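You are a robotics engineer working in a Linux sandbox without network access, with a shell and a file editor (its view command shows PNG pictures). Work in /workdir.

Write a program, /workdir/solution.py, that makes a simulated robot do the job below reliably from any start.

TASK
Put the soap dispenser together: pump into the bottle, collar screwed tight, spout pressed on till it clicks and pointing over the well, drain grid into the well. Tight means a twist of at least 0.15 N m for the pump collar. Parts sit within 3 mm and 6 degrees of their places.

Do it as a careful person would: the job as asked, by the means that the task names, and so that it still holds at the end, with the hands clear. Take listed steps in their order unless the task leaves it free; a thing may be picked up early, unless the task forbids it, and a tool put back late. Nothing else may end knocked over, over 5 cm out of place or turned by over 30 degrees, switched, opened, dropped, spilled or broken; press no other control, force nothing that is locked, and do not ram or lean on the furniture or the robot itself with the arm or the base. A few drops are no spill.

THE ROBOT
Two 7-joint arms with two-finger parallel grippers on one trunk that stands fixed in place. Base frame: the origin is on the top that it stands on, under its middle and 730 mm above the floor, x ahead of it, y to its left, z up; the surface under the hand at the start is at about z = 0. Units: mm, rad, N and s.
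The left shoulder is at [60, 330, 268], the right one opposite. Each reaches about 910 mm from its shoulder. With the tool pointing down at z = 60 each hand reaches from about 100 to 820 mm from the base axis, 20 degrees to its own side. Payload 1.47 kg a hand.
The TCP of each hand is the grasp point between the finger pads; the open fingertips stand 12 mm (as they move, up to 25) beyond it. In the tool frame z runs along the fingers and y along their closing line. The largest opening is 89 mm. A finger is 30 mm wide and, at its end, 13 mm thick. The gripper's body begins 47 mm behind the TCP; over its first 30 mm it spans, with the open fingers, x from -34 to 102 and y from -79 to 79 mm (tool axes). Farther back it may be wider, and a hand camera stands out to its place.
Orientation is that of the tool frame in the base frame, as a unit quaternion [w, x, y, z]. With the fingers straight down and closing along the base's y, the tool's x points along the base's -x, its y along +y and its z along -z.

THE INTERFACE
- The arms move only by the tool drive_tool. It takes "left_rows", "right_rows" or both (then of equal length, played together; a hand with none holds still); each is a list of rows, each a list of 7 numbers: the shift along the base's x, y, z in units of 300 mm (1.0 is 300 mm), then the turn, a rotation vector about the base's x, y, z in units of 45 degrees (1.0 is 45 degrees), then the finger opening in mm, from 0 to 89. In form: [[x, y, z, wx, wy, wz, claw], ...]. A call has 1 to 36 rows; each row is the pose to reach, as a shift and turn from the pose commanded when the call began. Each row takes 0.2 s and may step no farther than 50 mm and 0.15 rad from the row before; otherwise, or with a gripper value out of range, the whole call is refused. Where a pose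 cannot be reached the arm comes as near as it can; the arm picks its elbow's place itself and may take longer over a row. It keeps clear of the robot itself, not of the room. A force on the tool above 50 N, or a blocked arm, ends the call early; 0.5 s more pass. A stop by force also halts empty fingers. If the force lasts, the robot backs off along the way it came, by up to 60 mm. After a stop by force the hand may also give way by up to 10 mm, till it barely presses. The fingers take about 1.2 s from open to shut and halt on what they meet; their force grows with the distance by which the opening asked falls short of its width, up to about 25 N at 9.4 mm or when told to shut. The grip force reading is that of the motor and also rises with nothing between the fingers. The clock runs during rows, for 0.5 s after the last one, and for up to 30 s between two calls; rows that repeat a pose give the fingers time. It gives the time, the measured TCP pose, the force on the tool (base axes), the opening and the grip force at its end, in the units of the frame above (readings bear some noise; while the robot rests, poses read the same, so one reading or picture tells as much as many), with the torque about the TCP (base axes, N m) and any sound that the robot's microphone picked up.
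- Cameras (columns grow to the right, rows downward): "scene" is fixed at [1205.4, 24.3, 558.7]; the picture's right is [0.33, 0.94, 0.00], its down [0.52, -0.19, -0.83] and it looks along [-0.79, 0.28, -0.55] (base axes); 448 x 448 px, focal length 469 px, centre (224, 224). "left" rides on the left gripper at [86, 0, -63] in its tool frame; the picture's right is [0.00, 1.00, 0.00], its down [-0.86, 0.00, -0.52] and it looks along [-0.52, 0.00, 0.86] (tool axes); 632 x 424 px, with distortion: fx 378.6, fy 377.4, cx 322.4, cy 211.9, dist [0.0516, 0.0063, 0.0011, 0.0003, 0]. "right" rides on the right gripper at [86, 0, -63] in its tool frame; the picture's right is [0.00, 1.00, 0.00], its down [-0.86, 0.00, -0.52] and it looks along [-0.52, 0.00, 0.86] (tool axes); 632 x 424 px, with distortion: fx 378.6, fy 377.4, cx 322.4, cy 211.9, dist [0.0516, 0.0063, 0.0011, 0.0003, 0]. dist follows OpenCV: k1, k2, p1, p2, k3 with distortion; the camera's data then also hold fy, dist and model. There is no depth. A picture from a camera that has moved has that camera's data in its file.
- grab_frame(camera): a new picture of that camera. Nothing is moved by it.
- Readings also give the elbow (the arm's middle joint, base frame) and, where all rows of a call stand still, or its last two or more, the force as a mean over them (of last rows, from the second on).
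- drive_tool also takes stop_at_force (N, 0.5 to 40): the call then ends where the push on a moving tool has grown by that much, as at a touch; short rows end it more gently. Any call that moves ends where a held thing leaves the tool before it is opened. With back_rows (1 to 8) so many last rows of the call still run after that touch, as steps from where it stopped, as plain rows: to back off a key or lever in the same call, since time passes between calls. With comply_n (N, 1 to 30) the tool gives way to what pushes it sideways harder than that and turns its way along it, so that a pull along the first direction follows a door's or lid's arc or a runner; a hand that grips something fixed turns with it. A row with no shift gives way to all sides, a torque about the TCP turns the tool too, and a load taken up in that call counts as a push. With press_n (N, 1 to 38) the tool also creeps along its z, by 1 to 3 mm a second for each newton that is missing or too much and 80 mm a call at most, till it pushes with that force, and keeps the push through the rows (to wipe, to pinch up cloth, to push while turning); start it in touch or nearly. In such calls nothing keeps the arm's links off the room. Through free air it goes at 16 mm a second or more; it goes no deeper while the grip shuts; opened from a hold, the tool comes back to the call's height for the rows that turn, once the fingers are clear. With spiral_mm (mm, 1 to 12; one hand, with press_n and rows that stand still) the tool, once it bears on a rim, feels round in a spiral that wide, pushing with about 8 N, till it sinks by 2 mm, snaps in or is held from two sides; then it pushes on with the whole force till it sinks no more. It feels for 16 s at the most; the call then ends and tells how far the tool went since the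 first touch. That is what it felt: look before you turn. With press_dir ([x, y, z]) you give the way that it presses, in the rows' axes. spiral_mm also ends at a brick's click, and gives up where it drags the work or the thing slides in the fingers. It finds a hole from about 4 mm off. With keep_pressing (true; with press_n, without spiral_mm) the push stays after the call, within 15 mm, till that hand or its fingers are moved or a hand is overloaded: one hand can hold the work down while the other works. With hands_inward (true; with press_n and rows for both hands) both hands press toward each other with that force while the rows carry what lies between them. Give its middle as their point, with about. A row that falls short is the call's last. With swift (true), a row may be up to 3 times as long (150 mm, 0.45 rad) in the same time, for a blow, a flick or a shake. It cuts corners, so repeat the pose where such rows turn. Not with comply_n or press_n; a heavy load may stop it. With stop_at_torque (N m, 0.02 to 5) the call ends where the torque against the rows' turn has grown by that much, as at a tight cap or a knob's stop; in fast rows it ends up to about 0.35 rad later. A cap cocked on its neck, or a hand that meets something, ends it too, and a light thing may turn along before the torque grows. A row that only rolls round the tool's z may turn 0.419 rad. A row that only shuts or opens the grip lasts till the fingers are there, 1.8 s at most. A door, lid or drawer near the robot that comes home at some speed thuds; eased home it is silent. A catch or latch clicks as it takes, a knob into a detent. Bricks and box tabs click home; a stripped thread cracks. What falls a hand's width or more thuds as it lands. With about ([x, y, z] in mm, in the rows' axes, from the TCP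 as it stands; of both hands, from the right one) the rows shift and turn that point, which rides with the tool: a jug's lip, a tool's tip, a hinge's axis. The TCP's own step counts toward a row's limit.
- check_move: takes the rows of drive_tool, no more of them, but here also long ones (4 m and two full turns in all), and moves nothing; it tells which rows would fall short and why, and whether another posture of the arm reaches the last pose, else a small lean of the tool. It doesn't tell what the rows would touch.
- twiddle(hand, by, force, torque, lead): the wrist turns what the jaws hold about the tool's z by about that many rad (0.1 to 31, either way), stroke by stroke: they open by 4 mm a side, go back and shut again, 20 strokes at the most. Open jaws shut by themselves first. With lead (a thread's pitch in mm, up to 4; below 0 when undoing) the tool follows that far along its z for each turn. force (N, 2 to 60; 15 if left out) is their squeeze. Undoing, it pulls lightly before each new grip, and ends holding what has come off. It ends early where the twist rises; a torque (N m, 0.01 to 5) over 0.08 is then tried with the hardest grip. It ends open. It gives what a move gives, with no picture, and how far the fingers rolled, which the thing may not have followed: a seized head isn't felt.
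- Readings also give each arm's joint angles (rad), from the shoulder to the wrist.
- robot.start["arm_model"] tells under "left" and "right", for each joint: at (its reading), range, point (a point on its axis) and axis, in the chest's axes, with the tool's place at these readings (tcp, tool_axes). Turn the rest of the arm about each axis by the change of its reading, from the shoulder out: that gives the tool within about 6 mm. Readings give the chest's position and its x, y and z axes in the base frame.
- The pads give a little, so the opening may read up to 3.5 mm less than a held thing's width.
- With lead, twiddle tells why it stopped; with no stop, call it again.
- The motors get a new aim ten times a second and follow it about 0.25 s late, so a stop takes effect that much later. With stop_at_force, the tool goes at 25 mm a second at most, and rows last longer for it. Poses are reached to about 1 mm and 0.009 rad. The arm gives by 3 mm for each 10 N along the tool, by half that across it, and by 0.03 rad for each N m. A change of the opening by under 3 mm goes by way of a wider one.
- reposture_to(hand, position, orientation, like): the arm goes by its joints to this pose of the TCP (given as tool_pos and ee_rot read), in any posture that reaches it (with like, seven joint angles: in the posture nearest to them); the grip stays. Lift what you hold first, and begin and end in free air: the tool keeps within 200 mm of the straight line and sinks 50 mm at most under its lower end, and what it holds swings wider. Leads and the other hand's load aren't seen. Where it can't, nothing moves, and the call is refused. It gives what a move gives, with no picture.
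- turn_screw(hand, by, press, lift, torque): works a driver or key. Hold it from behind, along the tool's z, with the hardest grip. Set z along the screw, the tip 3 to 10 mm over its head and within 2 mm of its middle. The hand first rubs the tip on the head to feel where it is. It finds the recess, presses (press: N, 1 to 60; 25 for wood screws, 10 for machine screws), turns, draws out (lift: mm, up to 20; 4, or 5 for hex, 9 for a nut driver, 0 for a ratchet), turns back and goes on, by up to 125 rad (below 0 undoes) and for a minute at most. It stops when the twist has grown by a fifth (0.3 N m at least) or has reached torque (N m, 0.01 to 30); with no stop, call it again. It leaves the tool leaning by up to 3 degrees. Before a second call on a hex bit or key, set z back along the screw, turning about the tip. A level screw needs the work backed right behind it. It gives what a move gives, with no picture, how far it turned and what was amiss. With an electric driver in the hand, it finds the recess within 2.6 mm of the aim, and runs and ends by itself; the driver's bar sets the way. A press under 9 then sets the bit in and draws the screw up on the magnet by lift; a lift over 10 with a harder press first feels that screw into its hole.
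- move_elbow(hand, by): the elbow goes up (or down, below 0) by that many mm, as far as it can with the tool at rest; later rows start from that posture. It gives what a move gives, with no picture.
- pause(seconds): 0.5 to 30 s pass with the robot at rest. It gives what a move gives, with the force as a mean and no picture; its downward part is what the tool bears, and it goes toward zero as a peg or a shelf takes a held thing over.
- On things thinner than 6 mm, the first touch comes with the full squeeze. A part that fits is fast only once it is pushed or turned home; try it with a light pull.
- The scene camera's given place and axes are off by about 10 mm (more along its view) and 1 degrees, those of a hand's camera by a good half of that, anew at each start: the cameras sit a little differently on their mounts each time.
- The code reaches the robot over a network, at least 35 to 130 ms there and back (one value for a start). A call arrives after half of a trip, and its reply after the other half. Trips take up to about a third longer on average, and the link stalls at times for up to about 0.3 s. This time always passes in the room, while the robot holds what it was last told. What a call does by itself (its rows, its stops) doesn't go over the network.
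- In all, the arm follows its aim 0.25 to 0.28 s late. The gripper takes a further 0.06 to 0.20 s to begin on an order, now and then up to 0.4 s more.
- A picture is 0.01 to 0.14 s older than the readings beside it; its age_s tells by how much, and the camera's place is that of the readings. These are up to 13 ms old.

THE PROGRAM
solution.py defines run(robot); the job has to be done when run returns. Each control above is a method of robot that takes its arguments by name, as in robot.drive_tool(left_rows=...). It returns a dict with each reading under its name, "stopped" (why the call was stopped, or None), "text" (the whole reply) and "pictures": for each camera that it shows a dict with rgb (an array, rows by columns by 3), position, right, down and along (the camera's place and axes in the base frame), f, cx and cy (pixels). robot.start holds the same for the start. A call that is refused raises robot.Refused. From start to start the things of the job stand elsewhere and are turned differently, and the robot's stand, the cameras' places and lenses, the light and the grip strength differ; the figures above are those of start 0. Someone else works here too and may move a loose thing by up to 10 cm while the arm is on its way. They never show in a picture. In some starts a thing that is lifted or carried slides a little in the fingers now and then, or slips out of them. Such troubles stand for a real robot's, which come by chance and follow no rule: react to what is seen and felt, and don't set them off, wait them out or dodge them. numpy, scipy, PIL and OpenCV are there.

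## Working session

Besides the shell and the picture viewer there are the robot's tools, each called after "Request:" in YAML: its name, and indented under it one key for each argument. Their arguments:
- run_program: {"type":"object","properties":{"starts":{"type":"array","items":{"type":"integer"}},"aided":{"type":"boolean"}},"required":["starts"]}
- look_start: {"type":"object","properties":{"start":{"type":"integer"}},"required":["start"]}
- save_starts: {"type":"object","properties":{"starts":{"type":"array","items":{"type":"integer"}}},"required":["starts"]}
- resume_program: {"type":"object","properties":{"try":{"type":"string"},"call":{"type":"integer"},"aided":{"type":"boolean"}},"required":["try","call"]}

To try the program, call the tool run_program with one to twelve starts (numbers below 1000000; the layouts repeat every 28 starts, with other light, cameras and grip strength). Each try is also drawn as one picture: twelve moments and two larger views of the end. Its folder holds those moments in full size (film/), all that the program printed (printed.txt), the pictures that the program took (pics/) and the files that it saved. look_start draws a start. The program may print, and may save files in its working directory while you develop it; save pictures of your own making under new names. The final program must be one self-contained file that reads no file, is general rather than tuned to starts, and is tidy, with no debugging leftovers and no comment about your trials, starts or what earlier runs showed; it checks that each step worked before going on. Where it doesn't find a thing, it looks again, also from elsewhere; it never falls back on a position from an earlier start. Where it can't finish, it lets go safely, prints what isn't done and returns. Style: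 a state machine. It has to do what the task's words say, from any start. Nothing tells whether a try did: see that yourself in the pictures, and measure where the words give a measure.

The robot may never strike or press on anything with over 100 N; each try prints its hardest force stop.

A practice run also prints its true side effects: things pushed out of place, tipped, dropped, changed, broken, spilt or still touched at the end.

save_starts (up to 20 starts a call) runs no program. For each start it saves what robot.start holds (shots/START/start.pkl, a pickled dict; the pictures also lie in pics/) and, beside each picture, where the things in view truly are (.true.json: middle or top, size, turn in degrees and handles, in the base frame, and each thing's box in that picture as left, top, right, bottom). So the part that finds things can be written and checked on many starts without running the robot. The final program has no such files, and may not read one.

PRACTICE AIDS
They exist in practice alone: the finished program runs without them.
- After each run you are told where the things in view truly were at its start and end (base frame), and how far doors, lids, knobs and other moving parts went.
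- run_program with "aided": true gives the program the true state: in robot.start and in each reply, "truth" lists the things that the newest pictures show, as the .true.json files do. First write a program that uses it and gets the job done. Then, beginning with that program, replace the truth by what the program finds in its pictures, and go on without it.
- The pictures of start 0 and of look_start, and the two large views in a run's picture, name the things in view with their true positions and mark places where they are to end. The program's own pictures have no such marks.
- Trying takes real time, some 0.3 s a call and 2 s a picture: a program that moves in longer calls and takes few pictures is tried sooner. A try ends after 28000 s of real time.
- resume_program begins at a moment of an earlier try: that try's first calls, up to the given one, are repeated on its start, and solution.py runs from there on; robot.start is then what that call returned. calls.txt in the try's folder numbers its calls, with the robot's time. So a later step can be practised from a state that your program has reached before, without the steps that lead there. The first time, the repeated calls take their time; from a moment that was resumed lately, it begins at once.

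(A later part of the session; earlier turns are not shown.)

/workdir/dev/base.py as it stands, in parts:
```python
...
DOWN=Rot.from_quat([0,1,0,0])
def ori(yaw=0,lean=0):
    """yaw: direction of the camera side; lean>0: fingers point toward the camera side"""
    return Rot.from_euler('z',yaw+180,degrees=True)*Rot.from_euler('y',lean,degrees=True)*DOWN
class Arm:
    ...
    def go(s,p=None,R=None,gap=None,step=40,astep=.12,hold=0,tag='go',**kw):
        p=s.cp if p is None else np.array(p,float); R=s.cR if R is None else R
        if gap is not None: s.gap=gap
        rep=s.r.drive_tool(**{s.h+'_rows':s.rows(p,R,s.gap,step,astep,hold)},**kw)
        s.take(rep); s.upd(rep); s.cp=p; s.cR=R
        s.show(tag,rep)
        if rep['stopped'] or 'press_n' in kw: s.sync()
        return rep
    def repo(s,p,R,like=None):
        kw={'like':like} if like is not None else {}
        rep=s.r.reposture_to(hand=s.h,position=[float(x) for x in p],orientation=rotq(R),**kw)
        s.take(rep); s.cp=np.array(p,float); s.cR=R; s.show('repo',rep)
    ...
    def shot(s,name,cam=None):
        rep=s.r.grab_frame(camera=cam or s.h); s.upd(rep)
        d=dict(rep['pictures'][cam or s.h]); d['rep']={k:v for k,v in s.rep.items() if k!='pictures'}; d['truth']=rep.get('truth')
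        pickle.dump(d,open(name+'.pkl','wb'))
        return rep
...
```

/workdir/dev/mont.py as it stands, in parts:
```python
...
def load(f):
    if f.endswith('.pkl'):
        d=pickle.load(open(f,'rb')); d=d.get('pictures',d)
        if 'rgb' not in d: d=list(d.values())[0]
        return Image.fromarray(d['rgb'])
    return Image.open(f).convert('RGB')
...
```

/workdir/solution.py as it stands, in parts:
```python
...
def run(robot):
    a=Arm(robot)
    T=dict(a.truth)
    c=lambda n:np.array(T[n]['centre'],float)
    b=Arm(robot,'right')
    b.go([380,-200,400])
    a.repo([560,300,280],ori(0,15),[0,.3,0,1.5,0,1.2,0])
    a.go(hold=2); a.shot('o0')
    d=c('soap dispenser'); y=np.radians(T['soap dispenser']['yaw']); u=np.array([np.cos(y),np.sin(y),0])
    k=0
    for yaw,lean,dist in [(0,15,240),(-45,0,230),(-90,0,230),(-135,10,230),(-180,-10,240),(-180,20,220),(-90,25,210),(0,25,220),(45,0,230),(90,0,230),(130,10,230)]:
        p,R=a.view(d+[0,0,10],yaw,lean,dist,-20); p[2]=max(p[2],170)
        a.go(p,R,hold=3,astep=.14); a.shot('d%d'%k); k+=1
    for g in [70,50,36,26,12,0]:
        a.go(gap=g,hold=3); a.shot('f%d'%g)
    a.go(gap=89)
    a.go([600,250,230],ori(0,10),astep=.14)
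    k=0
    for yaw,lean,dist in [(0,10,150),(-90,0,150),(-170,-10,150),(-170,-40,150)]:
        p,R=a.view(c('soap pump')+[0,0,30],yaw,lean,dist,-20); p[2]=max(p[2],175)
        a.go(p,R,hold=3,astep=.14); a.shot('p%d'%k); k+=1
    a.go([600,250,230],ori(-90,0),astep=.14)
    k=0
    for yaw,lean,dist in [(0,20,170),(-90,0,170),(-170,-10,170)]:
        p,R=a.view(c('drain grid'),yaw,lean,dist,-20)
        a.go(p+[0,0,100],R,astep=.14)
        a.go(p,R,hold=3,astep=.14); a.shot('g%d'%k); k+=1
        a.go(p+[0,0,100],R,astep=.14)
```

View /workdir/dev/a.png

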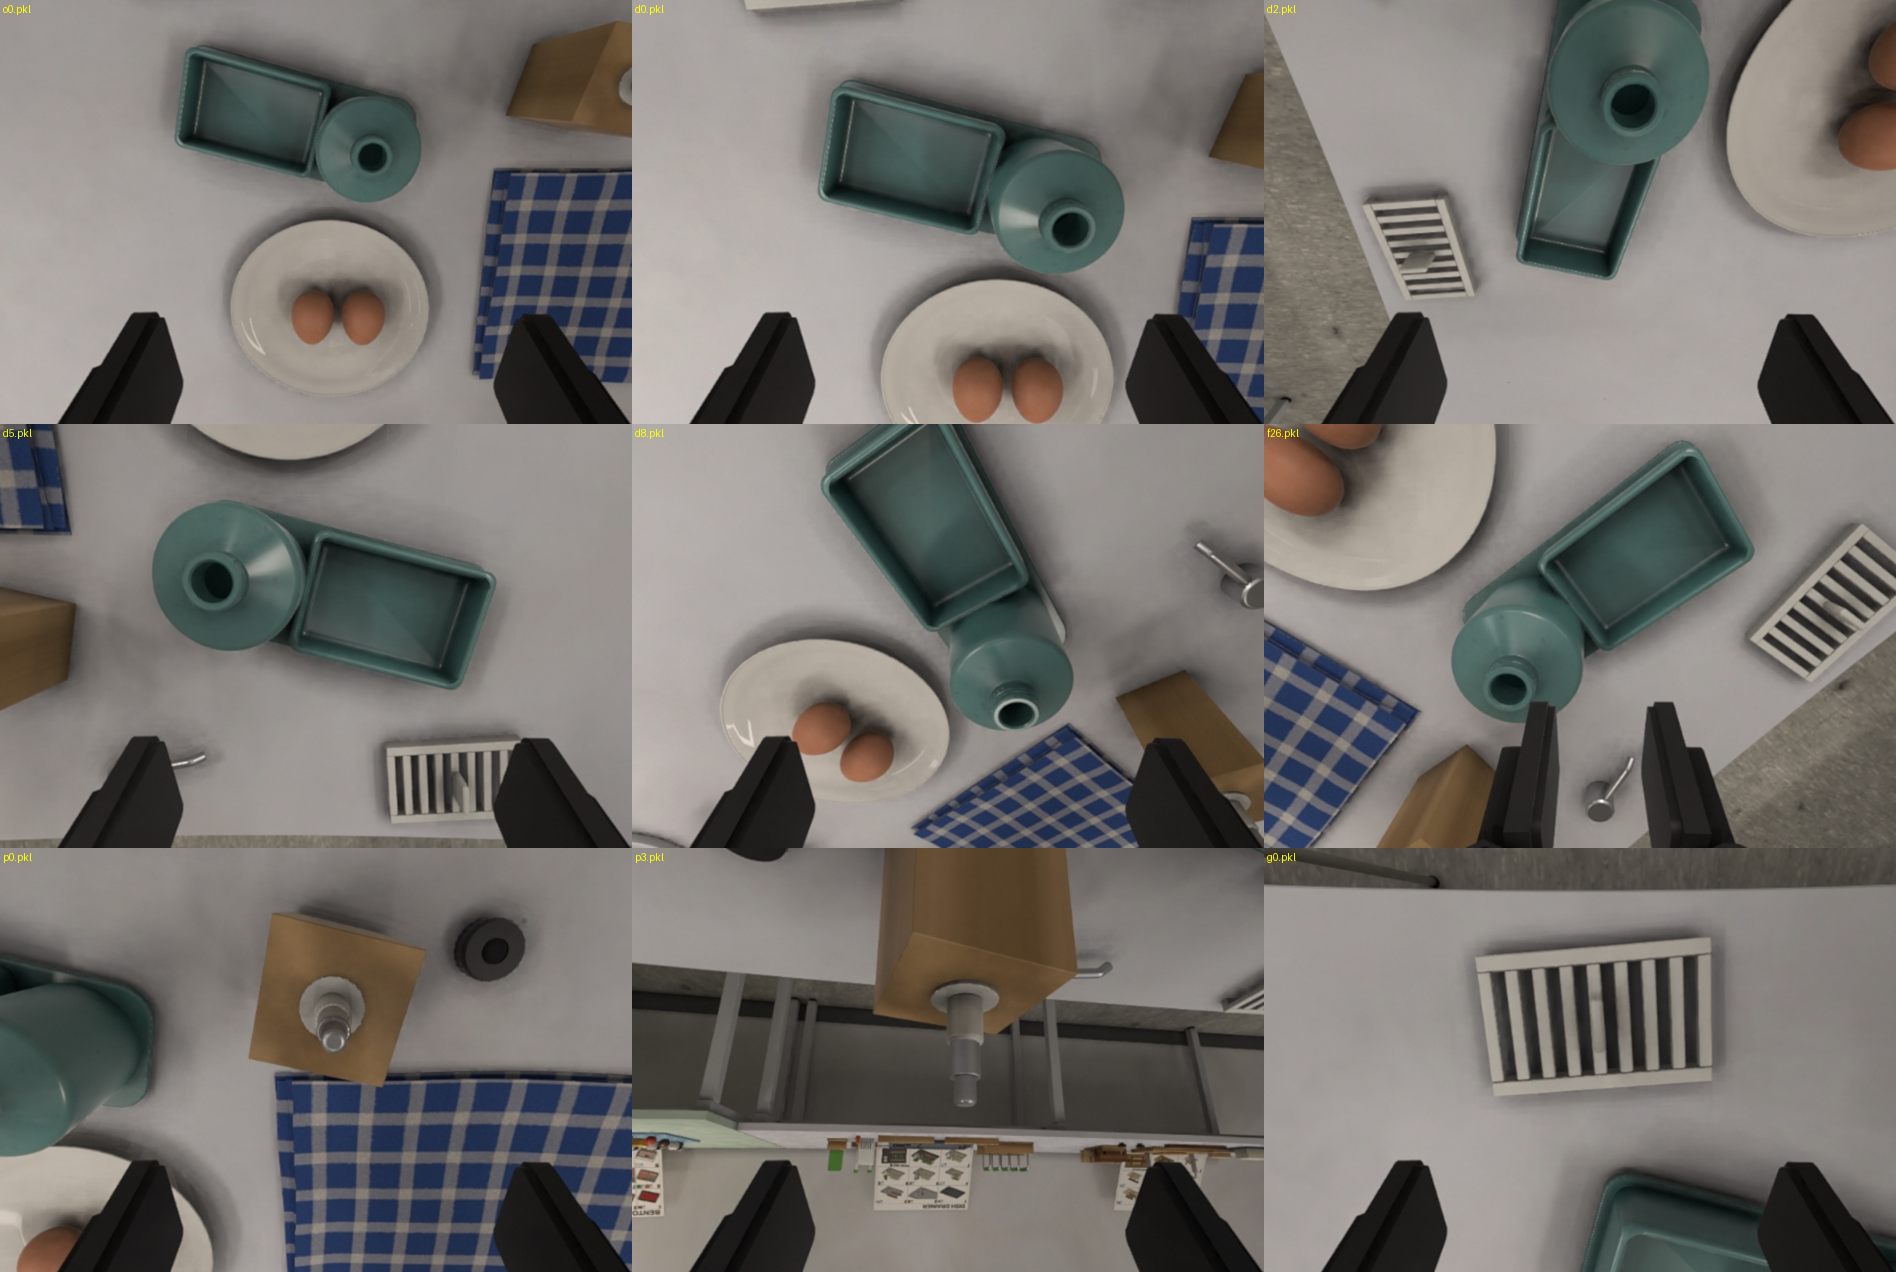

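```bash
cd /workdir; cat > dev/t2.py <<'E'
import pickle,numpy as np,glob,cv2
from scipy.spatial.transform import Rotation as Rot
def qrot(q): return Rot.from_quat([q[1],q[2],q[3],q[0]])
np.set_printoptions(precision=4,suppress=True)
for f in sorted(glob.glob('runs/005_start4/[dfo]*.pkl')):
    p=pickle.load(open(f,'rb')); d=p['rep']; h='left'
    R=qrot(d[h+'_ee_rot']).as_matrix(); t=np.array(d[h+'_tool_pos'])
    print(f[-7:],R.T@(p['position']-t),R.T@p['right'],R.T@p['along'],p['age_s'],d['left_finger_gap'])
ims=[]
for n,(x,y,w) in dict(d0=(170,60,340),d5=(130,60,380),p3=(230,100,200),g0=(190,60,280)).items():
    p=pickle.load(open(f'runs/005_start4/{n}.pkl','rb'))
    ims.append(cv2.resize(p['rgb'][y:y+int(w*.8),x:x+w],(900,720),interpolation=cv2.INTER_CUBIC))
cv2.imwrite('dev/a.png',np.vstack([np.hstack(ims[:2]),np.hstack(ims[2:])])[:,:,::-1])
E
python3 dev/t2.py
```

```text
/d0.pkl [ 86.5055  -0.6051 -64.0226] [-0.0009  1.     -0.0002] [-0.5185 -0.0003  0.8551] 0.022 88.6
/d1.pkl [ 85.7988  -0.0433 -64.2761] [-0.002   1.     -0.0016] [-0.5158  0.0002  0.8568] 0.027 88.6
d10.pkl [ 86.7321   0.3266 -64.2711] [-0.0032  0.9999  0.0011] [-0.516  -0.0026  0.8566] 0.039 88.6
/d2.pkl [ 85.6999   0.1424 -64.3   ] [-0.002   1.     -0.0008] [-0.5166 -0.0005  0.8562] 0.022 88.6
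/d3.pkl [ 85.9818   0.4147 -64.31  ] [-0.0023  1.0001  0.0003] [-0.5168 -0.0015  0.8561] 0.05 88.6
/d4.pkl [ 86.2828   0.1    -64.1393] [-0.0013  1.      0.0004] [-0.5178 -0.0011  0.8554] 0.025 88.6
/d5.pkl [ 86.6723   0.5966 -64.2964] [-0.0022  1.      0.0003] [-0.5169 -0.0013  0.856 ] 0.031 88.6
/d6.pkl [ 86.147    0.0453 -64.1887] [-0.0012  1.     -0.0003] [-0.5161 -0.0004  0.8566] 0.033 88.6
/d7.pkl [ 86.6221  -0.4411 -64.1383] [-0.0015  1.     -0.0025] [-0.5173  0.0013  0.8558] 0.025 88.6
/d8.pkl [ 86.3148   0.0208 -64.0407] [-0.0032  1.      0.0012] [-0.5188 -0.0026  0.8549] 0.03 88.6
/d9.pkl [ 86.4999  -0.0636 -64.0001] [-0.0016  1.      0.0008] [-0.5176 -0.0015  0.8556] 0.045 88.6
/f0.pkl [ 86.7847   0.3425 -64.1256] [-0.0033  1.      0.0004] [-0.5176 -0.002   0.8556] 0.046 0.0
f12.pkl [ 86.7847   0.3425 -64.1256] [-0.0033  1.      0.0004] [-0.5176 -0.002   0.8556] 0.05 11.9
f26.pkl [ 86.7847   0.3425 -64.1256] [-0.0032  1.      0.0003] [-0.5176 -0.002   0.8556] 0.054 26.0
f36.pkl [ 86.8307   0.2658 -64.016 ] [-0.0032  1.      0.0003] [-0.5176 -0.002   0.8556] 0.024 36.2
f50.pkl [ 86.8481   0.266  -64.1145] [-0.0034  1.      0.0003] [-0.5176 -0.002   0.8556] 0.051 50.1
f70.pkl [ 86.8481   0.266  -64.1145] [-0.0034  1.      0.0003] [-0.5176 -0.002   0.8556] 0.045 69.8
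/o0.pkl [ 86.0643  -0.287  -64.1206] [-0.0025  1.     -0.0003] [-0.5171 -0.0011  0.8559] 0.026 88.6
```

View /workdir/dev/a.png

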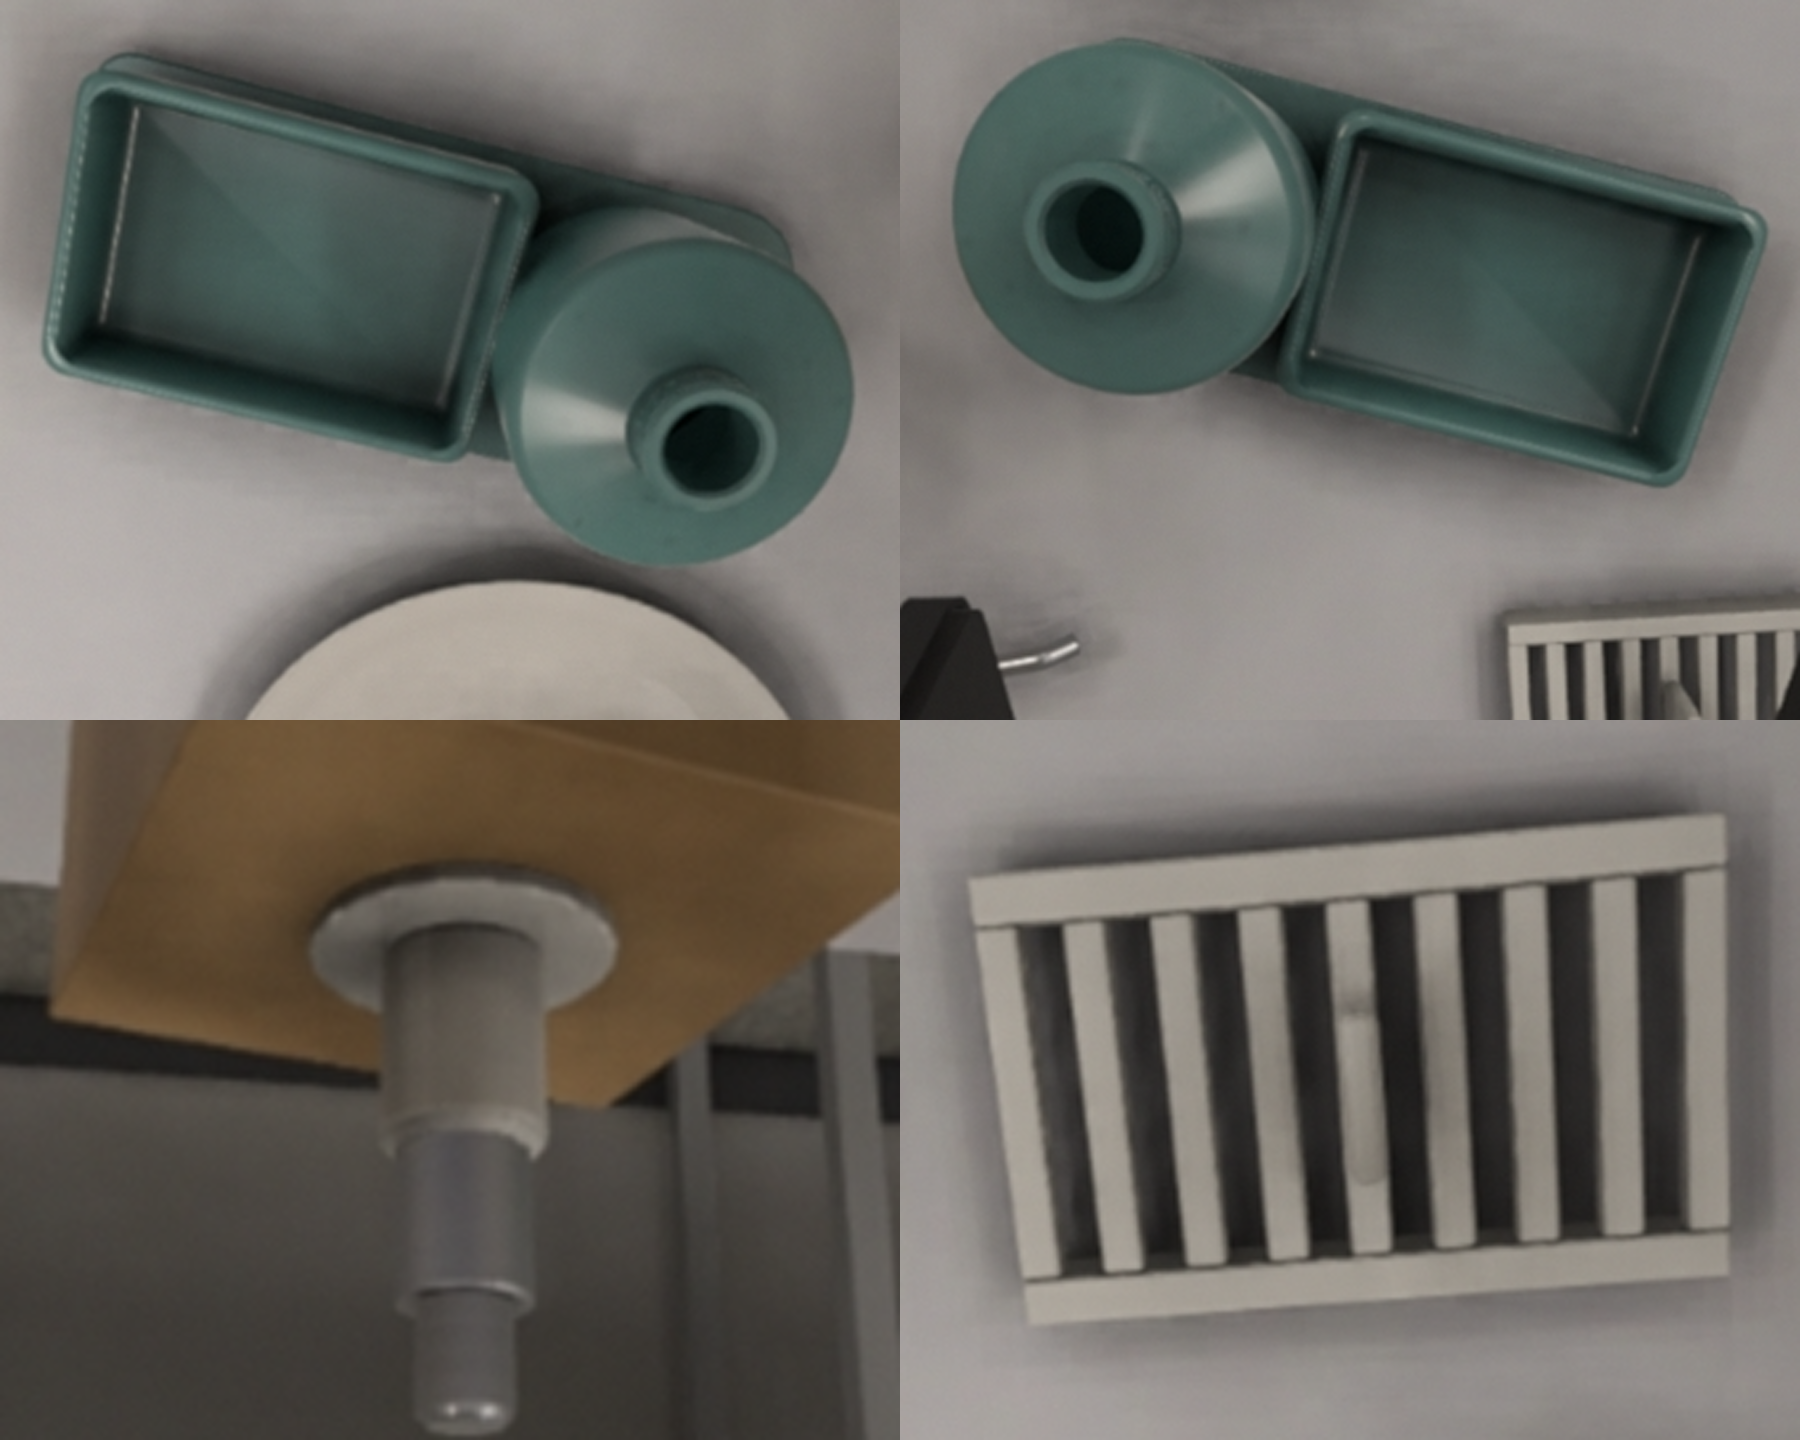

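```bash
cd /workdir; cat > dev/meas.py <<'E'
"""Offline measuring of part dimensions by edge fits with free dimensions."""
import numpy as np, cv2, pickle
from scipy.spatial import ConvexHull
from scipy.spatial.transform import Rotation as Rot
from scipy.optimize import least_squares
from scipy.ndimage import map_coordinates, gaussian_filter
np.set_printoptions(precision=2,suppress=True,linewidth=200)
def qrot(q): return Rot.from_quat([q[1],q[2],q[3],q[0]])
class View:
    def __init__(s,f,usetool=False):
        p=pickle.load(open(f,'rb')); s.p=p; s.rgb=p['rgb']; s.img=gaussian_filter(p['rgb'].astype(float),(.6,.6,0))
        s.R0=Rot.from_matrix(np.array([p['right'],p['down'],p['along']]).T).as_matrix(); s.t0=np.array(p['position'])
        if usetool:
            R=qrot(p['rep']['left_ee_rot']).as_matrix(); s.t0=p['rep']['left_tool_pos']+R@[86.2,0,-64.1]
            s.R0=R@Rot.from_matrix(np.array([[0,1,0],[-.856,0,-.517],[-.517,0,.856]]).T).as_matrix()
    def pose(s,c): return s.R0@Rot.from_rotvec(c[3:6]*1e-3).as_matrix(), s.t0+s.R0@c[:3]
    def proj(s,P,c):
        R,t=s.pose(c); q=(P-t)@R; x=q[:,0]/q[:,2]; y=q[:,1]/q[:,2]; p=s.p; k1,k2,p1,p2,k3=p.get('dist',np.zeros(5))
        r=x*x+y*y; g=1+k1*r+k2*r*r
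        f=1+(c[6]*1e-3 if len(c)>6 else 0)
        return np.c_[f*p['f']*(x*g+2*p1*x*y+p2*(r+2*x*x))+p['cx'],f*p.get('fy',p['f'])*(y*g+p1*(r+2*y*y)+2*p2*x*y)+p['cy']]
def ring(r,z,x=0,y=0,n=64):
    a=np.arange(n)*2*np.pi/n; return np.c_[x+r*np.cos(a),y+r*np.sin(a),np.full(n,z)]
def rrect(x0,x1,w,r,z):
    out=[]
    for k,(cx,cy) in enumerate([(x1-r,w-r),(x0+r,w-r),(x0+r,-w+r),(x1-r,-w+r)]):
        a=(k+np.linspace(0,1,6))*np.pi/2; out.append(np.c_[cx+r*np.cos(a),cy+r*np.sin(a),np.full(6,z)])
    return np.vstack(out)
def hidden(P,cam,solids,shrink=.35):
    h=np.zeros(len(P),bool)
    for V in solids:
        E=ConvexHull(V).equations; a=E[:,:3]@cam+E[:,3]+shrink; b=(P-cam)@E[:,:3].T
        with np.errstate(divide='ignore',invalid='ignore'): t=-a/b
        h|=np.where(b<0,t,0).max(1)<np.minimum(np.where(b>0,t,9).min(1),1)
    return h
def samples(v,c,model,outer_only,spacing=3):
    solids,lines=model[:2]; occ=model[2] if len(model)>2 else []
    allV=np.vstack(solids+lines); off=0; I=[]; uv=v.proj(allV,c); hulls=[]
    for k,V in enumerate(solids+lines):
        if k<len(solids):
            h=ConvexHull(uv[off:off+len(V)]).vertices+off; hulls.append(uv[h].astype(np.float32))
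        else: h=np.arange(len(V))+off
        e=np.c_[h,np.roll(h,-1)]
        if len(h)==2: e=e[:1]
        L=np.linalg.norm(uv[e[:,0]]-uv[e[:,1]],axis=1); cum=np.r_[0,np.cumsum(L)]
        sx=np.arange(spacing/2,cum[-1],spacing); j=np.searchsorted(cum,sx)-1
        I.append(np.c_[e[j],(sx-cum[j])/L[j],np.full(len(j),k)]); off+=len(V)
    I=np.vstack(I); i,j,w,k=I[:,0].astype(int),I[:,1].astype(int),I[:,2:3],I[:,3].astype(int)
    P=allV[i]*(1-w)+allV[j]*w; q=v.proj(P,c); t=uv[j]-uv[i]; t/=np.linalg.norm(t,axis=1)[:,None]; n=np.c_[t[:,1],-t[:,0]]
    ok=~hidden(P,v.pose(c)[1],solids+occ)&(q[:,0]>8)&(q[:,1]>8)&(q[:,0]<v.rgb.shape[1]-8)&(q[:,1]<v.rgb.shape[0]-8)
    if outer_only:
        for m in np.nonzero(ok&(k<len(solids)))[0]:
            for hk,h in enumerate(hulls):
                if hk!=k[m] and cv2.pointPolygonTest(h,tuple(map(float,q[m]+2*n[m])),False)>0: ok[m]=False
    dark=cv2.dilate((v.img.max(2)<70).astype(np.uint8)*(np.ptp(v.img,axis=2)<10)*(np.arange(v.rgb.shape[0])[:,None]>270).astype(np.uint8),np.ones((9,9)))
    ok[ok]&=dark[q[ok,1].astype(int),q[ok,0].astype(int)]==0
    return i[ok],j[ok],w[ok],q[ok],n[ok],k[ok]
def search(v,q,n,R):
    s=np.arange(-R-1,R+1.01,.5); t=np.c_[-n[:,1],n[:,0]]; prof=0
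    for d in (-1,0,1):
        X=q[:,None]+s[None,:,None]*n[:,None]+d*t[:,None]
        prof=prof+np.stack([map_coordinates(v.img[...,ch],[X[...,1],X[...,0]],order=1,mode='nearest') for ch in range(3)],-1)/3
    g=np.linalg.norm(prof[:,2:]-prof[:,:-2],axis=2); s=s[1:-1]
    pk=(g[:,1:-1]>=g[:,2:])&(g[:,1:-1]>g[:,:-2]); sc=np.where(pk,g[:,1:-1],0)*np.exp(-.5*(s[1:-1]/R)**2*2)
    b=sc.argmax(1)+1; r=np.arange(len(q)); a0,a1,a2=g[r,b-1],g[r,b],g[r,b+1]
    return s[b]+.25*(a0-a2)/np.minimum(a0-2*a1+a2,-1e-6), sc.max(1)>3
def fit(views,build,par,free,c,freec,Rs,outer_only=False):
    par=dict(par); c=np.array(c,float)
    for R in Rs:
        obs=[]
        for v in views:
            i,j,w,q,n,k=samples(v,c,build(par),outer_only); d,ok=search(v,q,n,R)
            obs.append((v,i[ok],j[ok],w[ok],(q+d[:,None]*n)[ok],n[ok]))
        def un(x):
            cc=c.copy(); cc[freec]=x[len(free):]; return {**par,**dict(zip(free,x))},cc
        def res(x,split=False):
            p,cc=un(x); m=build(p); V=np.vstack(m[0]+m[1])
            r=[((v.proj(V[i]*(1-w)+V[j]*w,cc)-q)*n).sum(1) for v,i,j,w,q,n in obs]
            return r if split else np.concatenate(r+[(x-x0)*.1])
        x0=np.r_[[par[k] for k in free],c[freec]]
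        sol=least_squares(res,x0,loss='cauchy',f_scale=max(.4,R/6),max_nfev=12,diff_step=None); par,c=un(sol.x)
    print('median |res| per view',np.array([np.median(np.abs(r)) for r in res(sol.x,True)]))
    print({k:round(float(v),2) for k,v in par.items()},'cam',c)
    return par,c
def draw(views,build,par,c,out,outer_only=False,Z=2,cols=2,size=(900,640)):
    ims=[]
    for v in views:
        i,j,w,q,n,k=samples(v,c,build(par),outer_only); lo=q.min(0)-10; hi=q.max(0)+10; Z=min(size[0]/(hi-lo)[0],size[1]/(hi-lo)[1])
        im=cv2.warpAffine(v.rgb,np.array([[Z,0,-lo[0]*Z],[0,Z,-lo[1]*Z]]),size,flags=cv2.INTER_CUBIC)
        for p in q: cv2.circle(im,tuple(np.round((p-lo)*Z).astype(int).tolist()),1,(255,0,0),-1)
        ims.append(im)
    while len(ims)%cols: ims.append(ims[0]*0)
    cv2.imwrite(out,np.vstack([np.hstack(ims[k:k+cols]) for k in range(0,len(ims),cols)])[:,:,::-1])
def place(p,Vs):
    R=Rot.from_euler('z',p['yaw'],degrees=True).as_matrix(); return [V@R.T+[p['x'],p['y'],p.get('z',0)] for V in Vs]
E
cat > dev/m1.py <<'E'
import sys; sys.path.insert(0,'dev')
from meas import *
def build(p):
    bx=p['bx']
    plate=np.vstack([rrect(-p['pl'],p['pl'],p['pw'],p['pr'],z) for z in (0,p['pz'])])
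    body=np.vstack([ring(p['br'],4,bx),ring(p['br'],p['bz']-2,bx),ring(p['br']-1.2,p['bz']+.5,bx),ring(13,p['sz'],bx)])
    neck=np.vstack([ring(p['nr'],90,bx),ring(p['nr'],104.5,bx)])
    well=np.vstack([rrect(p['w0'],p['w1'],p['ww'],p['wr'],z) for z in (4,p['wz']-1.5)]+[rrect(p['w0']+1.5,p['w1']-1.5,p['ww']-1.5,p['wr']-1.5,p['wz'])])
    return place(p,[plate,body,neck,well]),place(p,[ring(p['hr'],105,bx)])
par=dict(x=605,y=329,yaw=76,bx=-58,pl=103,pw=45,pr=10,pz=4,br=38,bz=75,sz=92,nr=13,hr=9,w0=-19,w1=98,ww=39,wr=7,wz=40)
if __name__=='__main__':
  for ut in (False,True):
    views=[View(f'runs/005_start4/{n}.pkl',ut) for n in ['o0']+['d%d'%k for k in range(11)]]
    p,c=fit(views,build,par,['bx','br','bz','w1','ww','wz'],np.zeros(7),list(range(6)),[14,10,6],True)
    p,c=fit(views,build,p,['x','y','yaw','bx','pl','pw','pr','pz','br','bz','hr','w0','w1','ww','wr','wz'],c,list(range(6)),[5,3,2,2],True)
    if not ut:
        pickle.dump((p,c),open('dev/disp.pkl','wb'))
        draw([views[k] for k in (1,6,9,4)],build,p,c,'dev/a.png')
E
time python3 dev/m1.py
```

```text
median |res| per view [0.35 0.26 0.87 0.62 0.33 1.86 0.5  0.85 0.67 0.48 0.34 0.44]
{'x': 605.0, 'y': 329.0, 'yaw': 76.0, 'bx': -57.61, 'pl': 103.0, 'pw': 45.0, 'pr': 10.0, 'pz': 4.0, 'br': 38.58, 'bz': 80.42, 'sz': 92.0, 'nr': 13.0, 'hr': 9.0, 'w0': -19.0, 'w1': 92.8, 'ww': 35.69, 'wr': 7.0, 'wz': 40.59} cam [-3.33 -2.93  4.16 -6.26 -8.53 -1.63  0.  ]
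median |res| per view [0.2  0.16 0.37 0.37 0.26 0.59 0.18 0.24 0.33 0.28 0.31 0.2 ]
{'x': 604.81, 'y': 328.92, 'yaw': 75.96, 'bx': -57.45, 'pl': 102.53, 'pw': 44.89, 'pr': 10.7, 'pz': 7.9, 'br': 38.6, 'bz': 80.63, 'sz': 92.0, 'nr': 13.0, 'hr': 9.45, 'w0': -16.65, 'w1': 93.71, 'ww': 36.3, 'wr': 5.69, 'wz': 38.64} cam [ -2.95  -3.14   3.88  -7.45 -10.24  -0.75   0.  ]
median |res| per view [0.42 0.48 0.58 0.78 0.26 1.19 0.33 1.   0.64 0.93 0.27 0.59]
{'x': 605.0, 'y': 329.0, 'yaw': 76.0, 'bx': -58.22, 'pl': 103.0, 'pw': 45.0, 'pr': 10.0, 'pz': 4.0, 'br': 38.82, 'bz': 79.98, 'sz': 92.0, 'nr': 13.0, 'hr': 9.0, 'w0': -19.0, 'w1': 93.29, 'ww': 35.94, 'wr': 7.0, 'wz': 40.32} cam [ -2.47  -3.96   2.83 -10.14 -12.95  -0.1    0.  ]
median |res| per view [0.56 0.29 0.66 0.41 0.2  0.31 0.29 0.31 0.25 0.37 0.27 0.23]
{'x': 605.08, 'y': 328.65, 'yaw': 76.24, 'bx': -59.04, 'pl': 104.6, 'pw': 46.09, 'pr': 10.52, 'pz': 6.47, 'br': 39.65, 'bz': 79.79, 'sz': 92.0, 'nr': 13.0, 'hr': 9.69, 'w0': -16.78, 'w1': 96.43, 'ww': 37.29, 'wr': 5.65, 'wz': 36.45} cam [-3.25 -3.07 -1.29 -7.09 -9.6  -4.99  0.  ]
real	0m21.404s
user	0m38.979s
sys	0m1.289s
```

View /workdir/dev/a.png

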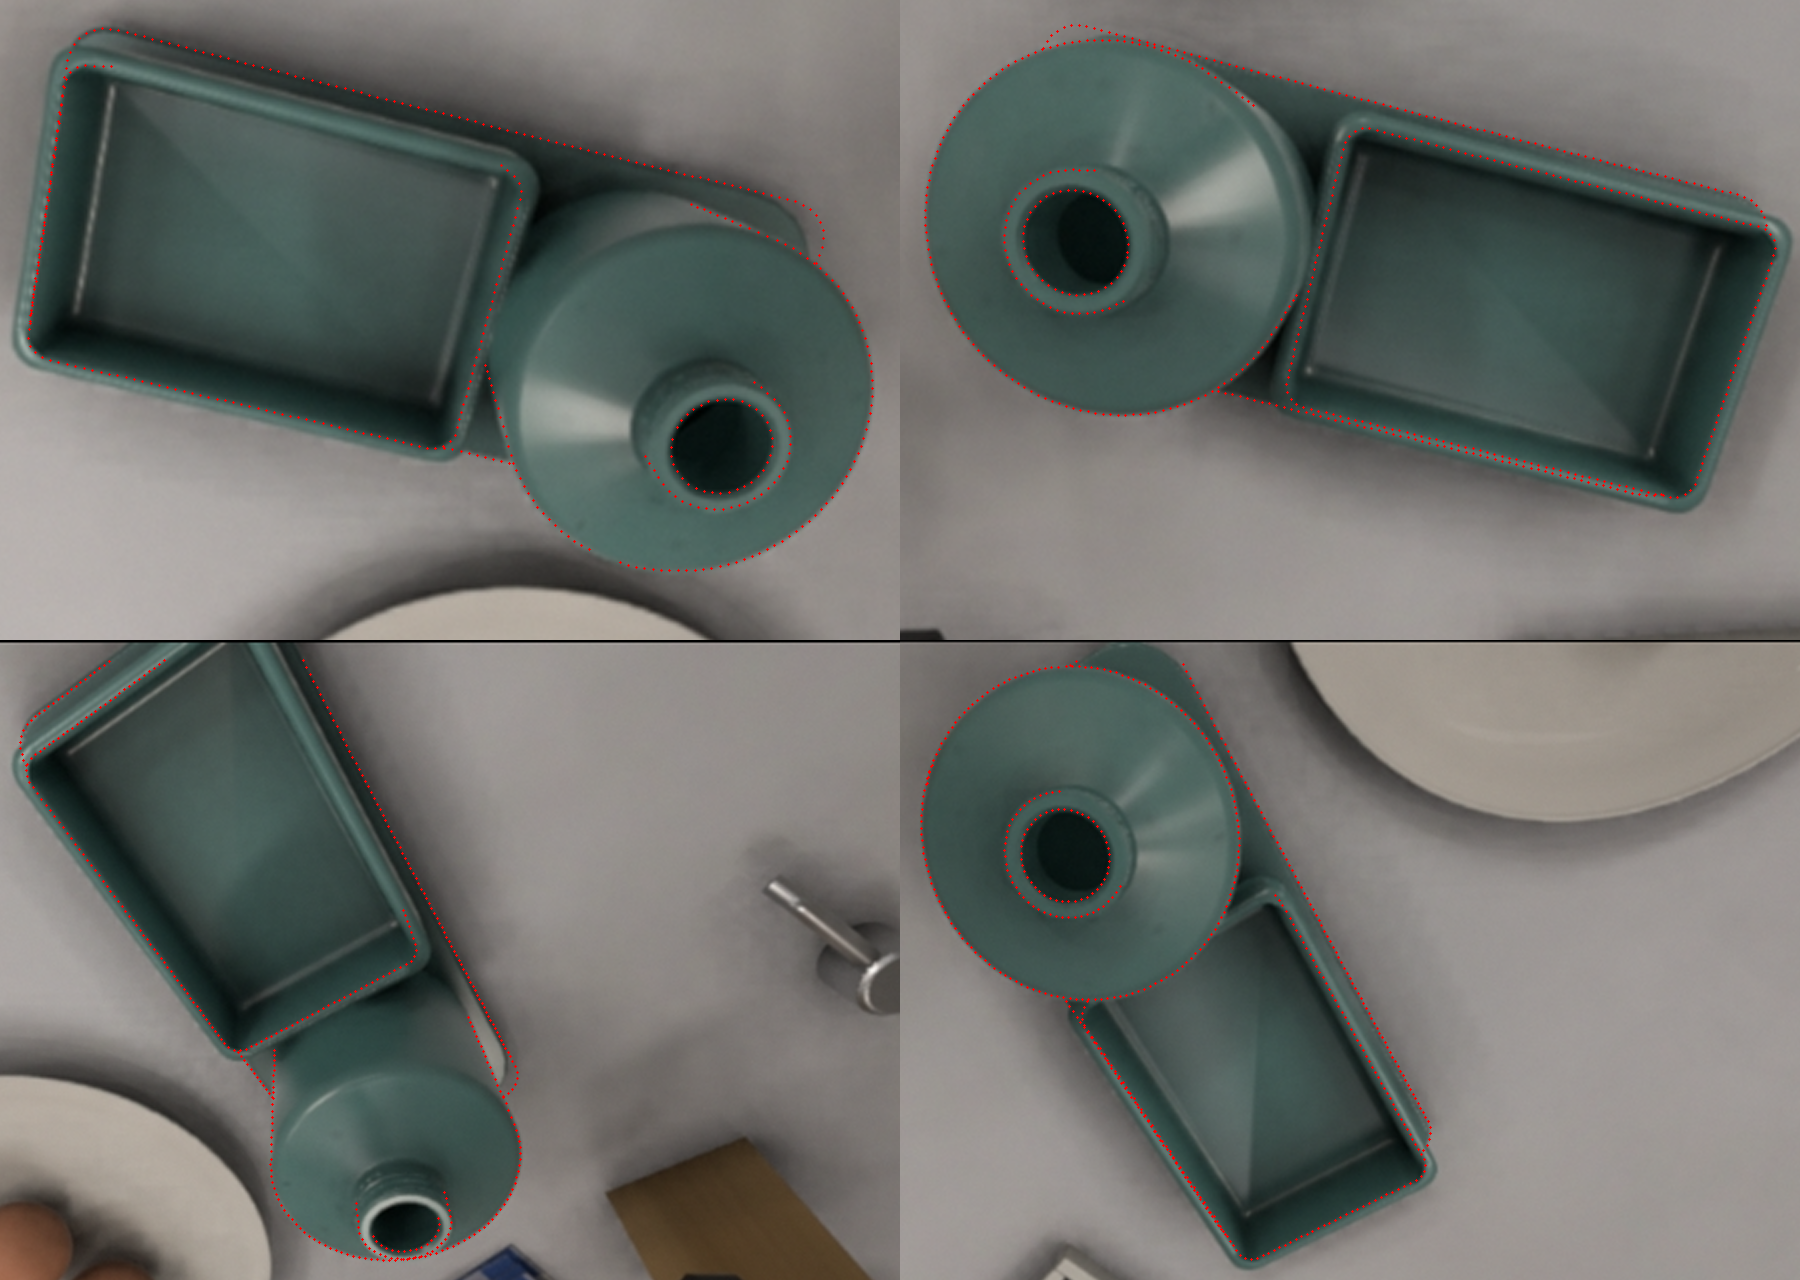

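```bash
cd /workdir; export OMP_NUM_THREADS=1; cat > dev/m1b.py <<'E'
from m1 import *
par=dict(x=604.8,y=329,yaw=76,bx=-57.5,pl=103,pw=45,pr=16,pz=6,br=38.6,bz=80.6,sz=92,nr=13,hr=9.45,w0=-20,w1=97.5,ww=39.5,wr=7,wz=40)
for ut in (False,True):
    views=[View(f'runs/005_start4/{n}.pkl',ut) for n in ['o0']+['d%d'%k for k in range(11)]]
    c=np.array([-2.95,-3.14,3.88,-7.45,-10.24,-0.75,0])
    p,c=fit(views,build,par,['pr','w1','ww','wz'],c,[],[4,3],True)
    p,c=fit(views,build,p,['x','y','yaw','bx','pl','pw','pr','pz','br','bz','hr','w0','w1','ww','wr','wz'],c,list(range(6)),[3,2,2,2],True)
    if not ut:
        pickle.dump((p,c),open('dev/disp.pkl','wb'))
        draw([views[k] for k in (1,6,9,5)],build,p,c,'dev/a.png')
        fit(views,build,p,['x','y','yaw','bx','pl','pw','pr','pz','br','bz','hr','w0','w1','ww','wr','wz'],c,list(range(7)),[3,2,2,2],True)
E
time python3 dev/m1b.py
```

```text
median |res| per view [0.17 0.18 0.28 0.34 0.3  0.76 0.2  0.26 0.35 0.3  0.43 0.28]
{'x': 604.8, 'y': 329.0, 'yaw': 76.0, 'bx': -57.5, 'pl': 103.0, 'pw': 45.0, 'pr': 15.87, 'pz': 6.0, 'br': 38.6, 'bz': 80.6, 'sz': 92.0, 'nr': 13.0, 'hr': 9.45, 'w0': -20.0, 'w1': 97.25, 'ww': 39.62, 'wr': 7.0, 'wz': 39.14} cam [ -2.95  -3.14   3.88  -7.45 -10.24  -0.75   0.  ]
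median |res| per view [0.12 0.19 0.24 0.22 0.24 0.62 0.11 0.12 0.2  0.25 0.12 0.13]
{'x': 605.09, 'y': 329.36, 'yaw': 75.49, 'bx': -58.04, 'pl': 103.02, 'pw': 44.87, 'pr': 12.05, 'pz': 8.05, 'br': 38.62, 'bz': 80.82, 'sz': 92.0, 'nr': 13.0, 'hr': 9.47, 'w0': -21.12, 'w1': 97.15, 'ww': 40.13, 'wr': 8.26, 'wz': 38.84} cam [ -2.73  -3.39   3.49  -8.86 -11.66   4.65   0.  ]
median |res| per view [0.13 0.2  0.25 0.23 0.25 0.61 0.11 0.13 0.2  0.24 0.12 0.13]
{'x': 605.09, 'y': 329.37, 'yaw': 75.48, 'bx': -58.03, 'pl': 102.97, 'pw': 44.83, 'pr': 12.09, 'pz': 8.14, 'br': 38.62, 'bz': 80.78, 'sz': 92.0, 'nr': 13.0, 'hr': 9.47, 'w0': -21.13, 'w1': 97.09, 'ww': 40.12, 'wr': 8.26, 'wz': 38.83} cam [ -2.72  -3.36   3.33  -8.73 -11.72   4.76   1.19]
median |res| per view [0.35 0.5  0.58 0.9  0.32 0.62 0.82 0.29 0.44 0.96 0.93 1.06]
{'x': 604.8, 'y': 329.0, 'yaw': 76.0, 'bx': -57.5, 'pl': 103.0, 'pw': 45.0, 'pr': 14.67, 'pz': 6.0, 'br': 38.6, 'bz': 80.6, 'sz': 92.0, 'nr': 13.0, 'hr': 9.45, 'w0': -20.0, 'w1': 97.2, 'ww': 39.66, 'wr': 7.0, 'wz': 38.72} cam [ -2.95  -3.14   3.88  -7.45 -10.24  -0.75   0.  ]
median |res| per view [0.3  0.25 0.56 0.35 0.19 0.46 0.22 0.18 0.27 0.38 0.15 0.27]
{'x': 605.4, 'y': 329.49, 'yaw': 76.05, 'bx': -59.27, 'pl': 104.54, 'pw': 45.53, 'pr': 12.52, 'pz': 6.31, 'br': 39.18, 'bz': 80.11, 'sz': 92.0, 'nr': 13.0, 'hr': 9.6, 'w0': -21.93, 'w1': 98.38, 'ww': 40.86, 'wr': 8.47, 'wz': 37.03} cam [-3.23 -3.35  0.9  -8.16 -9.61 -3.79  0.  ]
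real	0m20.766s
user	0m19.827s
sys	0m0.916s
```

View /workdir/dev/a.png

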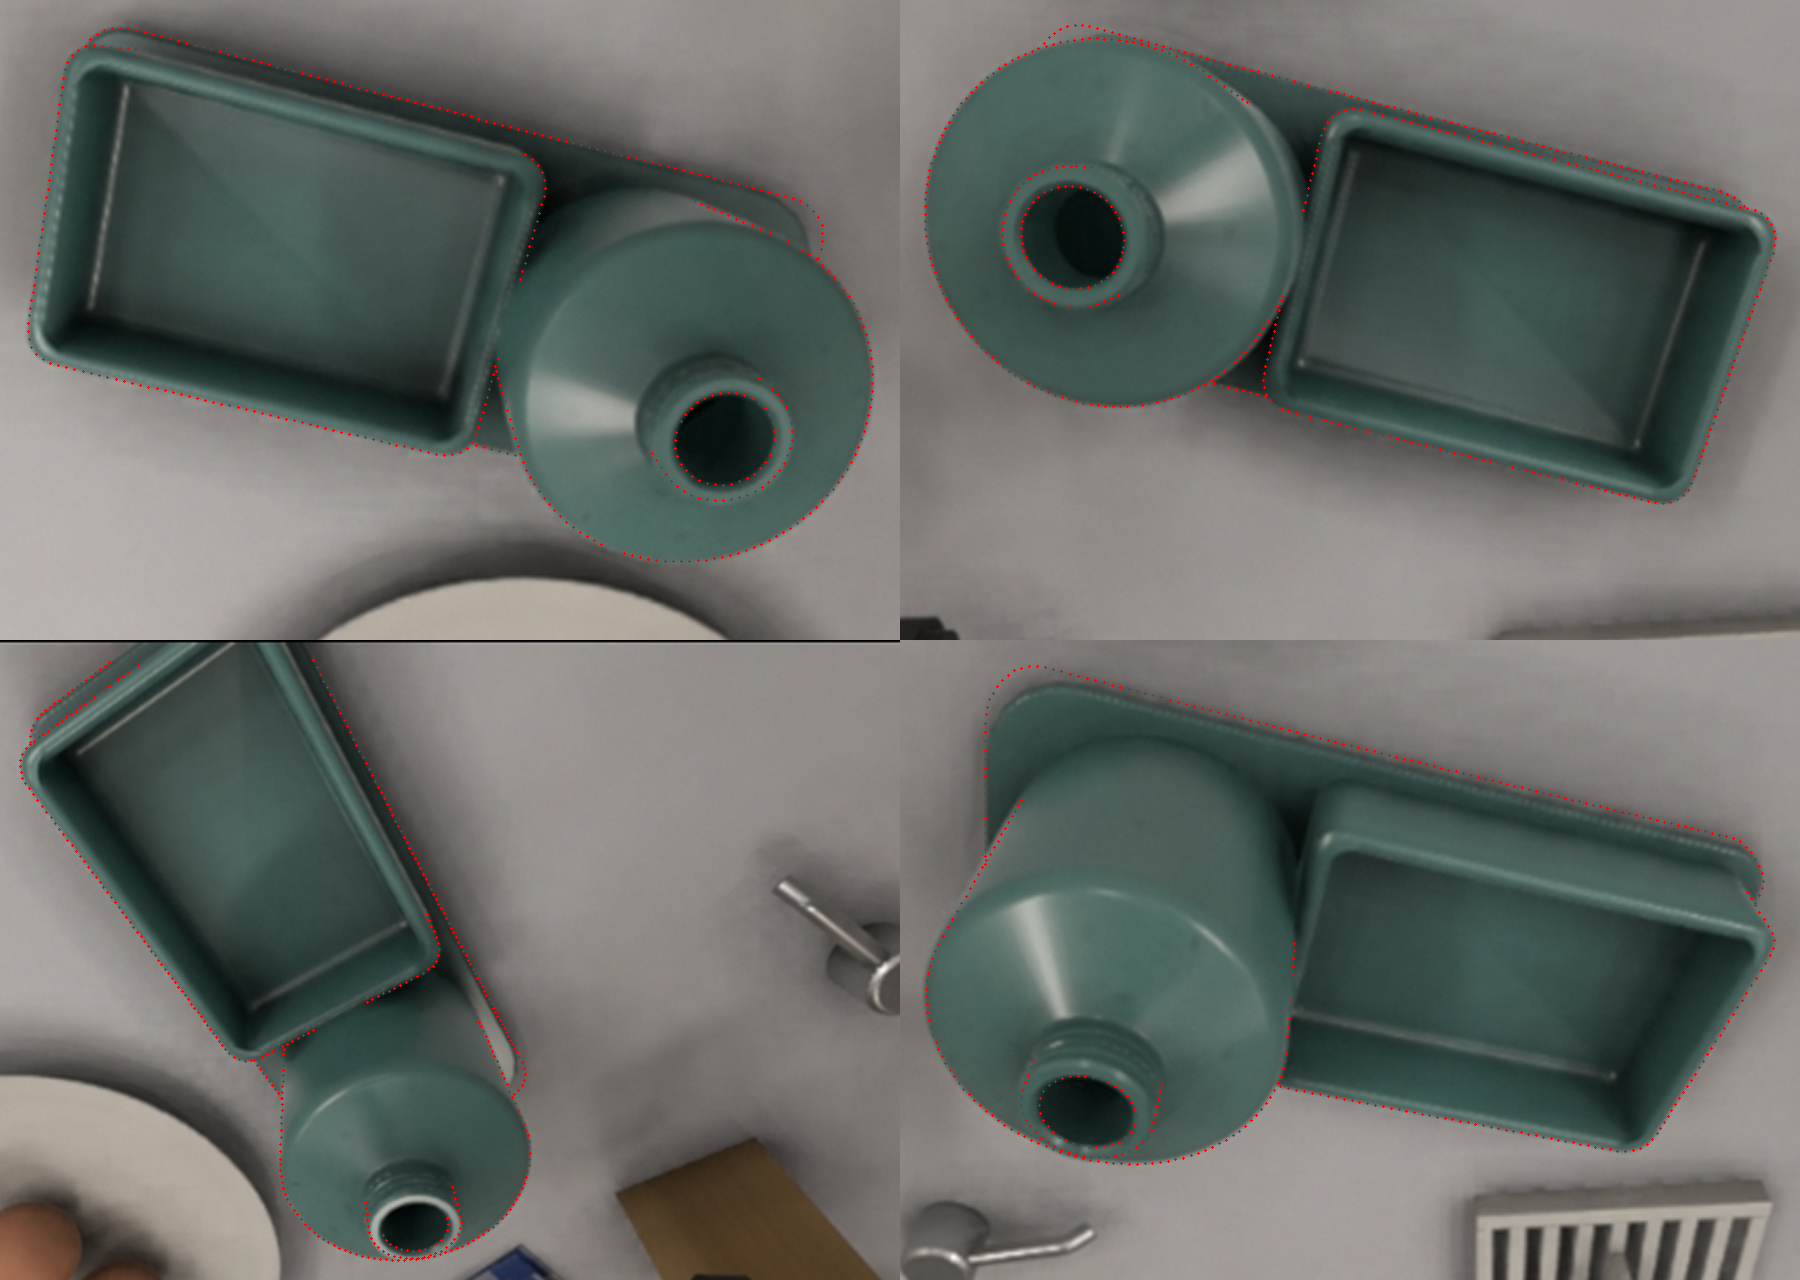

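```bash
cd /workdir; cat dev/base.py > solution.py; cat >> solution.py <<'E'
def run(robot):
    a=Arm(robot)
    T=dict(a.truth)
    c=lambda n:np.array(T[n]['centre'],float)
    def tr(n): print('   TRUE',n,{k:v for k,v in a.truth[n].items() if k!='name'})
    b=Arm(robot,'right')
    b.go([380,-200,400])
    a.repo([560,300,280],ori(0,15),[0,.3,0,1.5,0,1.2,0])
    a.go([560,520,120],ori(0,0))
    for g,lean in [(0,0),(36,0),(60,0),(89,0),(26,20),(26,40)]:
        a.go([560,520,40],ori(0,lean),gap=g,hold=4)
        a.go([560,520,0],stop_at_force=3,step=2,tag='touch %d %d'%(g,lean))
        a.go(a.cp+[0,0,20])
    a.go([560,520,250],ori(0,0))
    P=c('soap pump'); R=ori(-20,10)
    tip=R.apply([0,0,17.])
    a.go([P[0],P[1],190]-tip,R,gap=45,hold=2); a.shot('pump_over')
    a.go([P[0],P[1],110]-tip,R,hold=2,step=20); a.shot('pump_pre')
    a.go(gap=0,hold=2); a.shot('pump_grip')
    a.go([P[0],P[1],150]-tip,R,step=10); a.shot('pump_lift1')
    a.go([P[0],P[1],230]-tip,R,step=10,hold=2); a.shot('pump_lift2'); a.shot('pump_lift2s','scene'); tr('soap pump')
    b.go([470,-20,230],ori(220,-40)); b.go(hold=2); b.shot('pump_side')
    b.go([380,-200,400],DOWN)
    N=np.array([590.8,273.1,0])
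    a.go(N+[0,0,230]-tip,R,hold=3); a.shot('pump_neck'); tr('soap pump')
    a.go(N+[0,0,190]-tip,R,step=10,hold=2); a.shot('pump_neck2')
    a.go(N+[0,0,112]-tip,R,step=4,stop_at_force=5); a.shot('pump_in'); tr('soap pump')
    a.go(gap=40,hold=1)
    a.go(a.cp+[0,0,70],hold=2); a.shot('pump_done'); tr('soap pump'); tr('soap dispenser')
E
```

```text
(no output)
```

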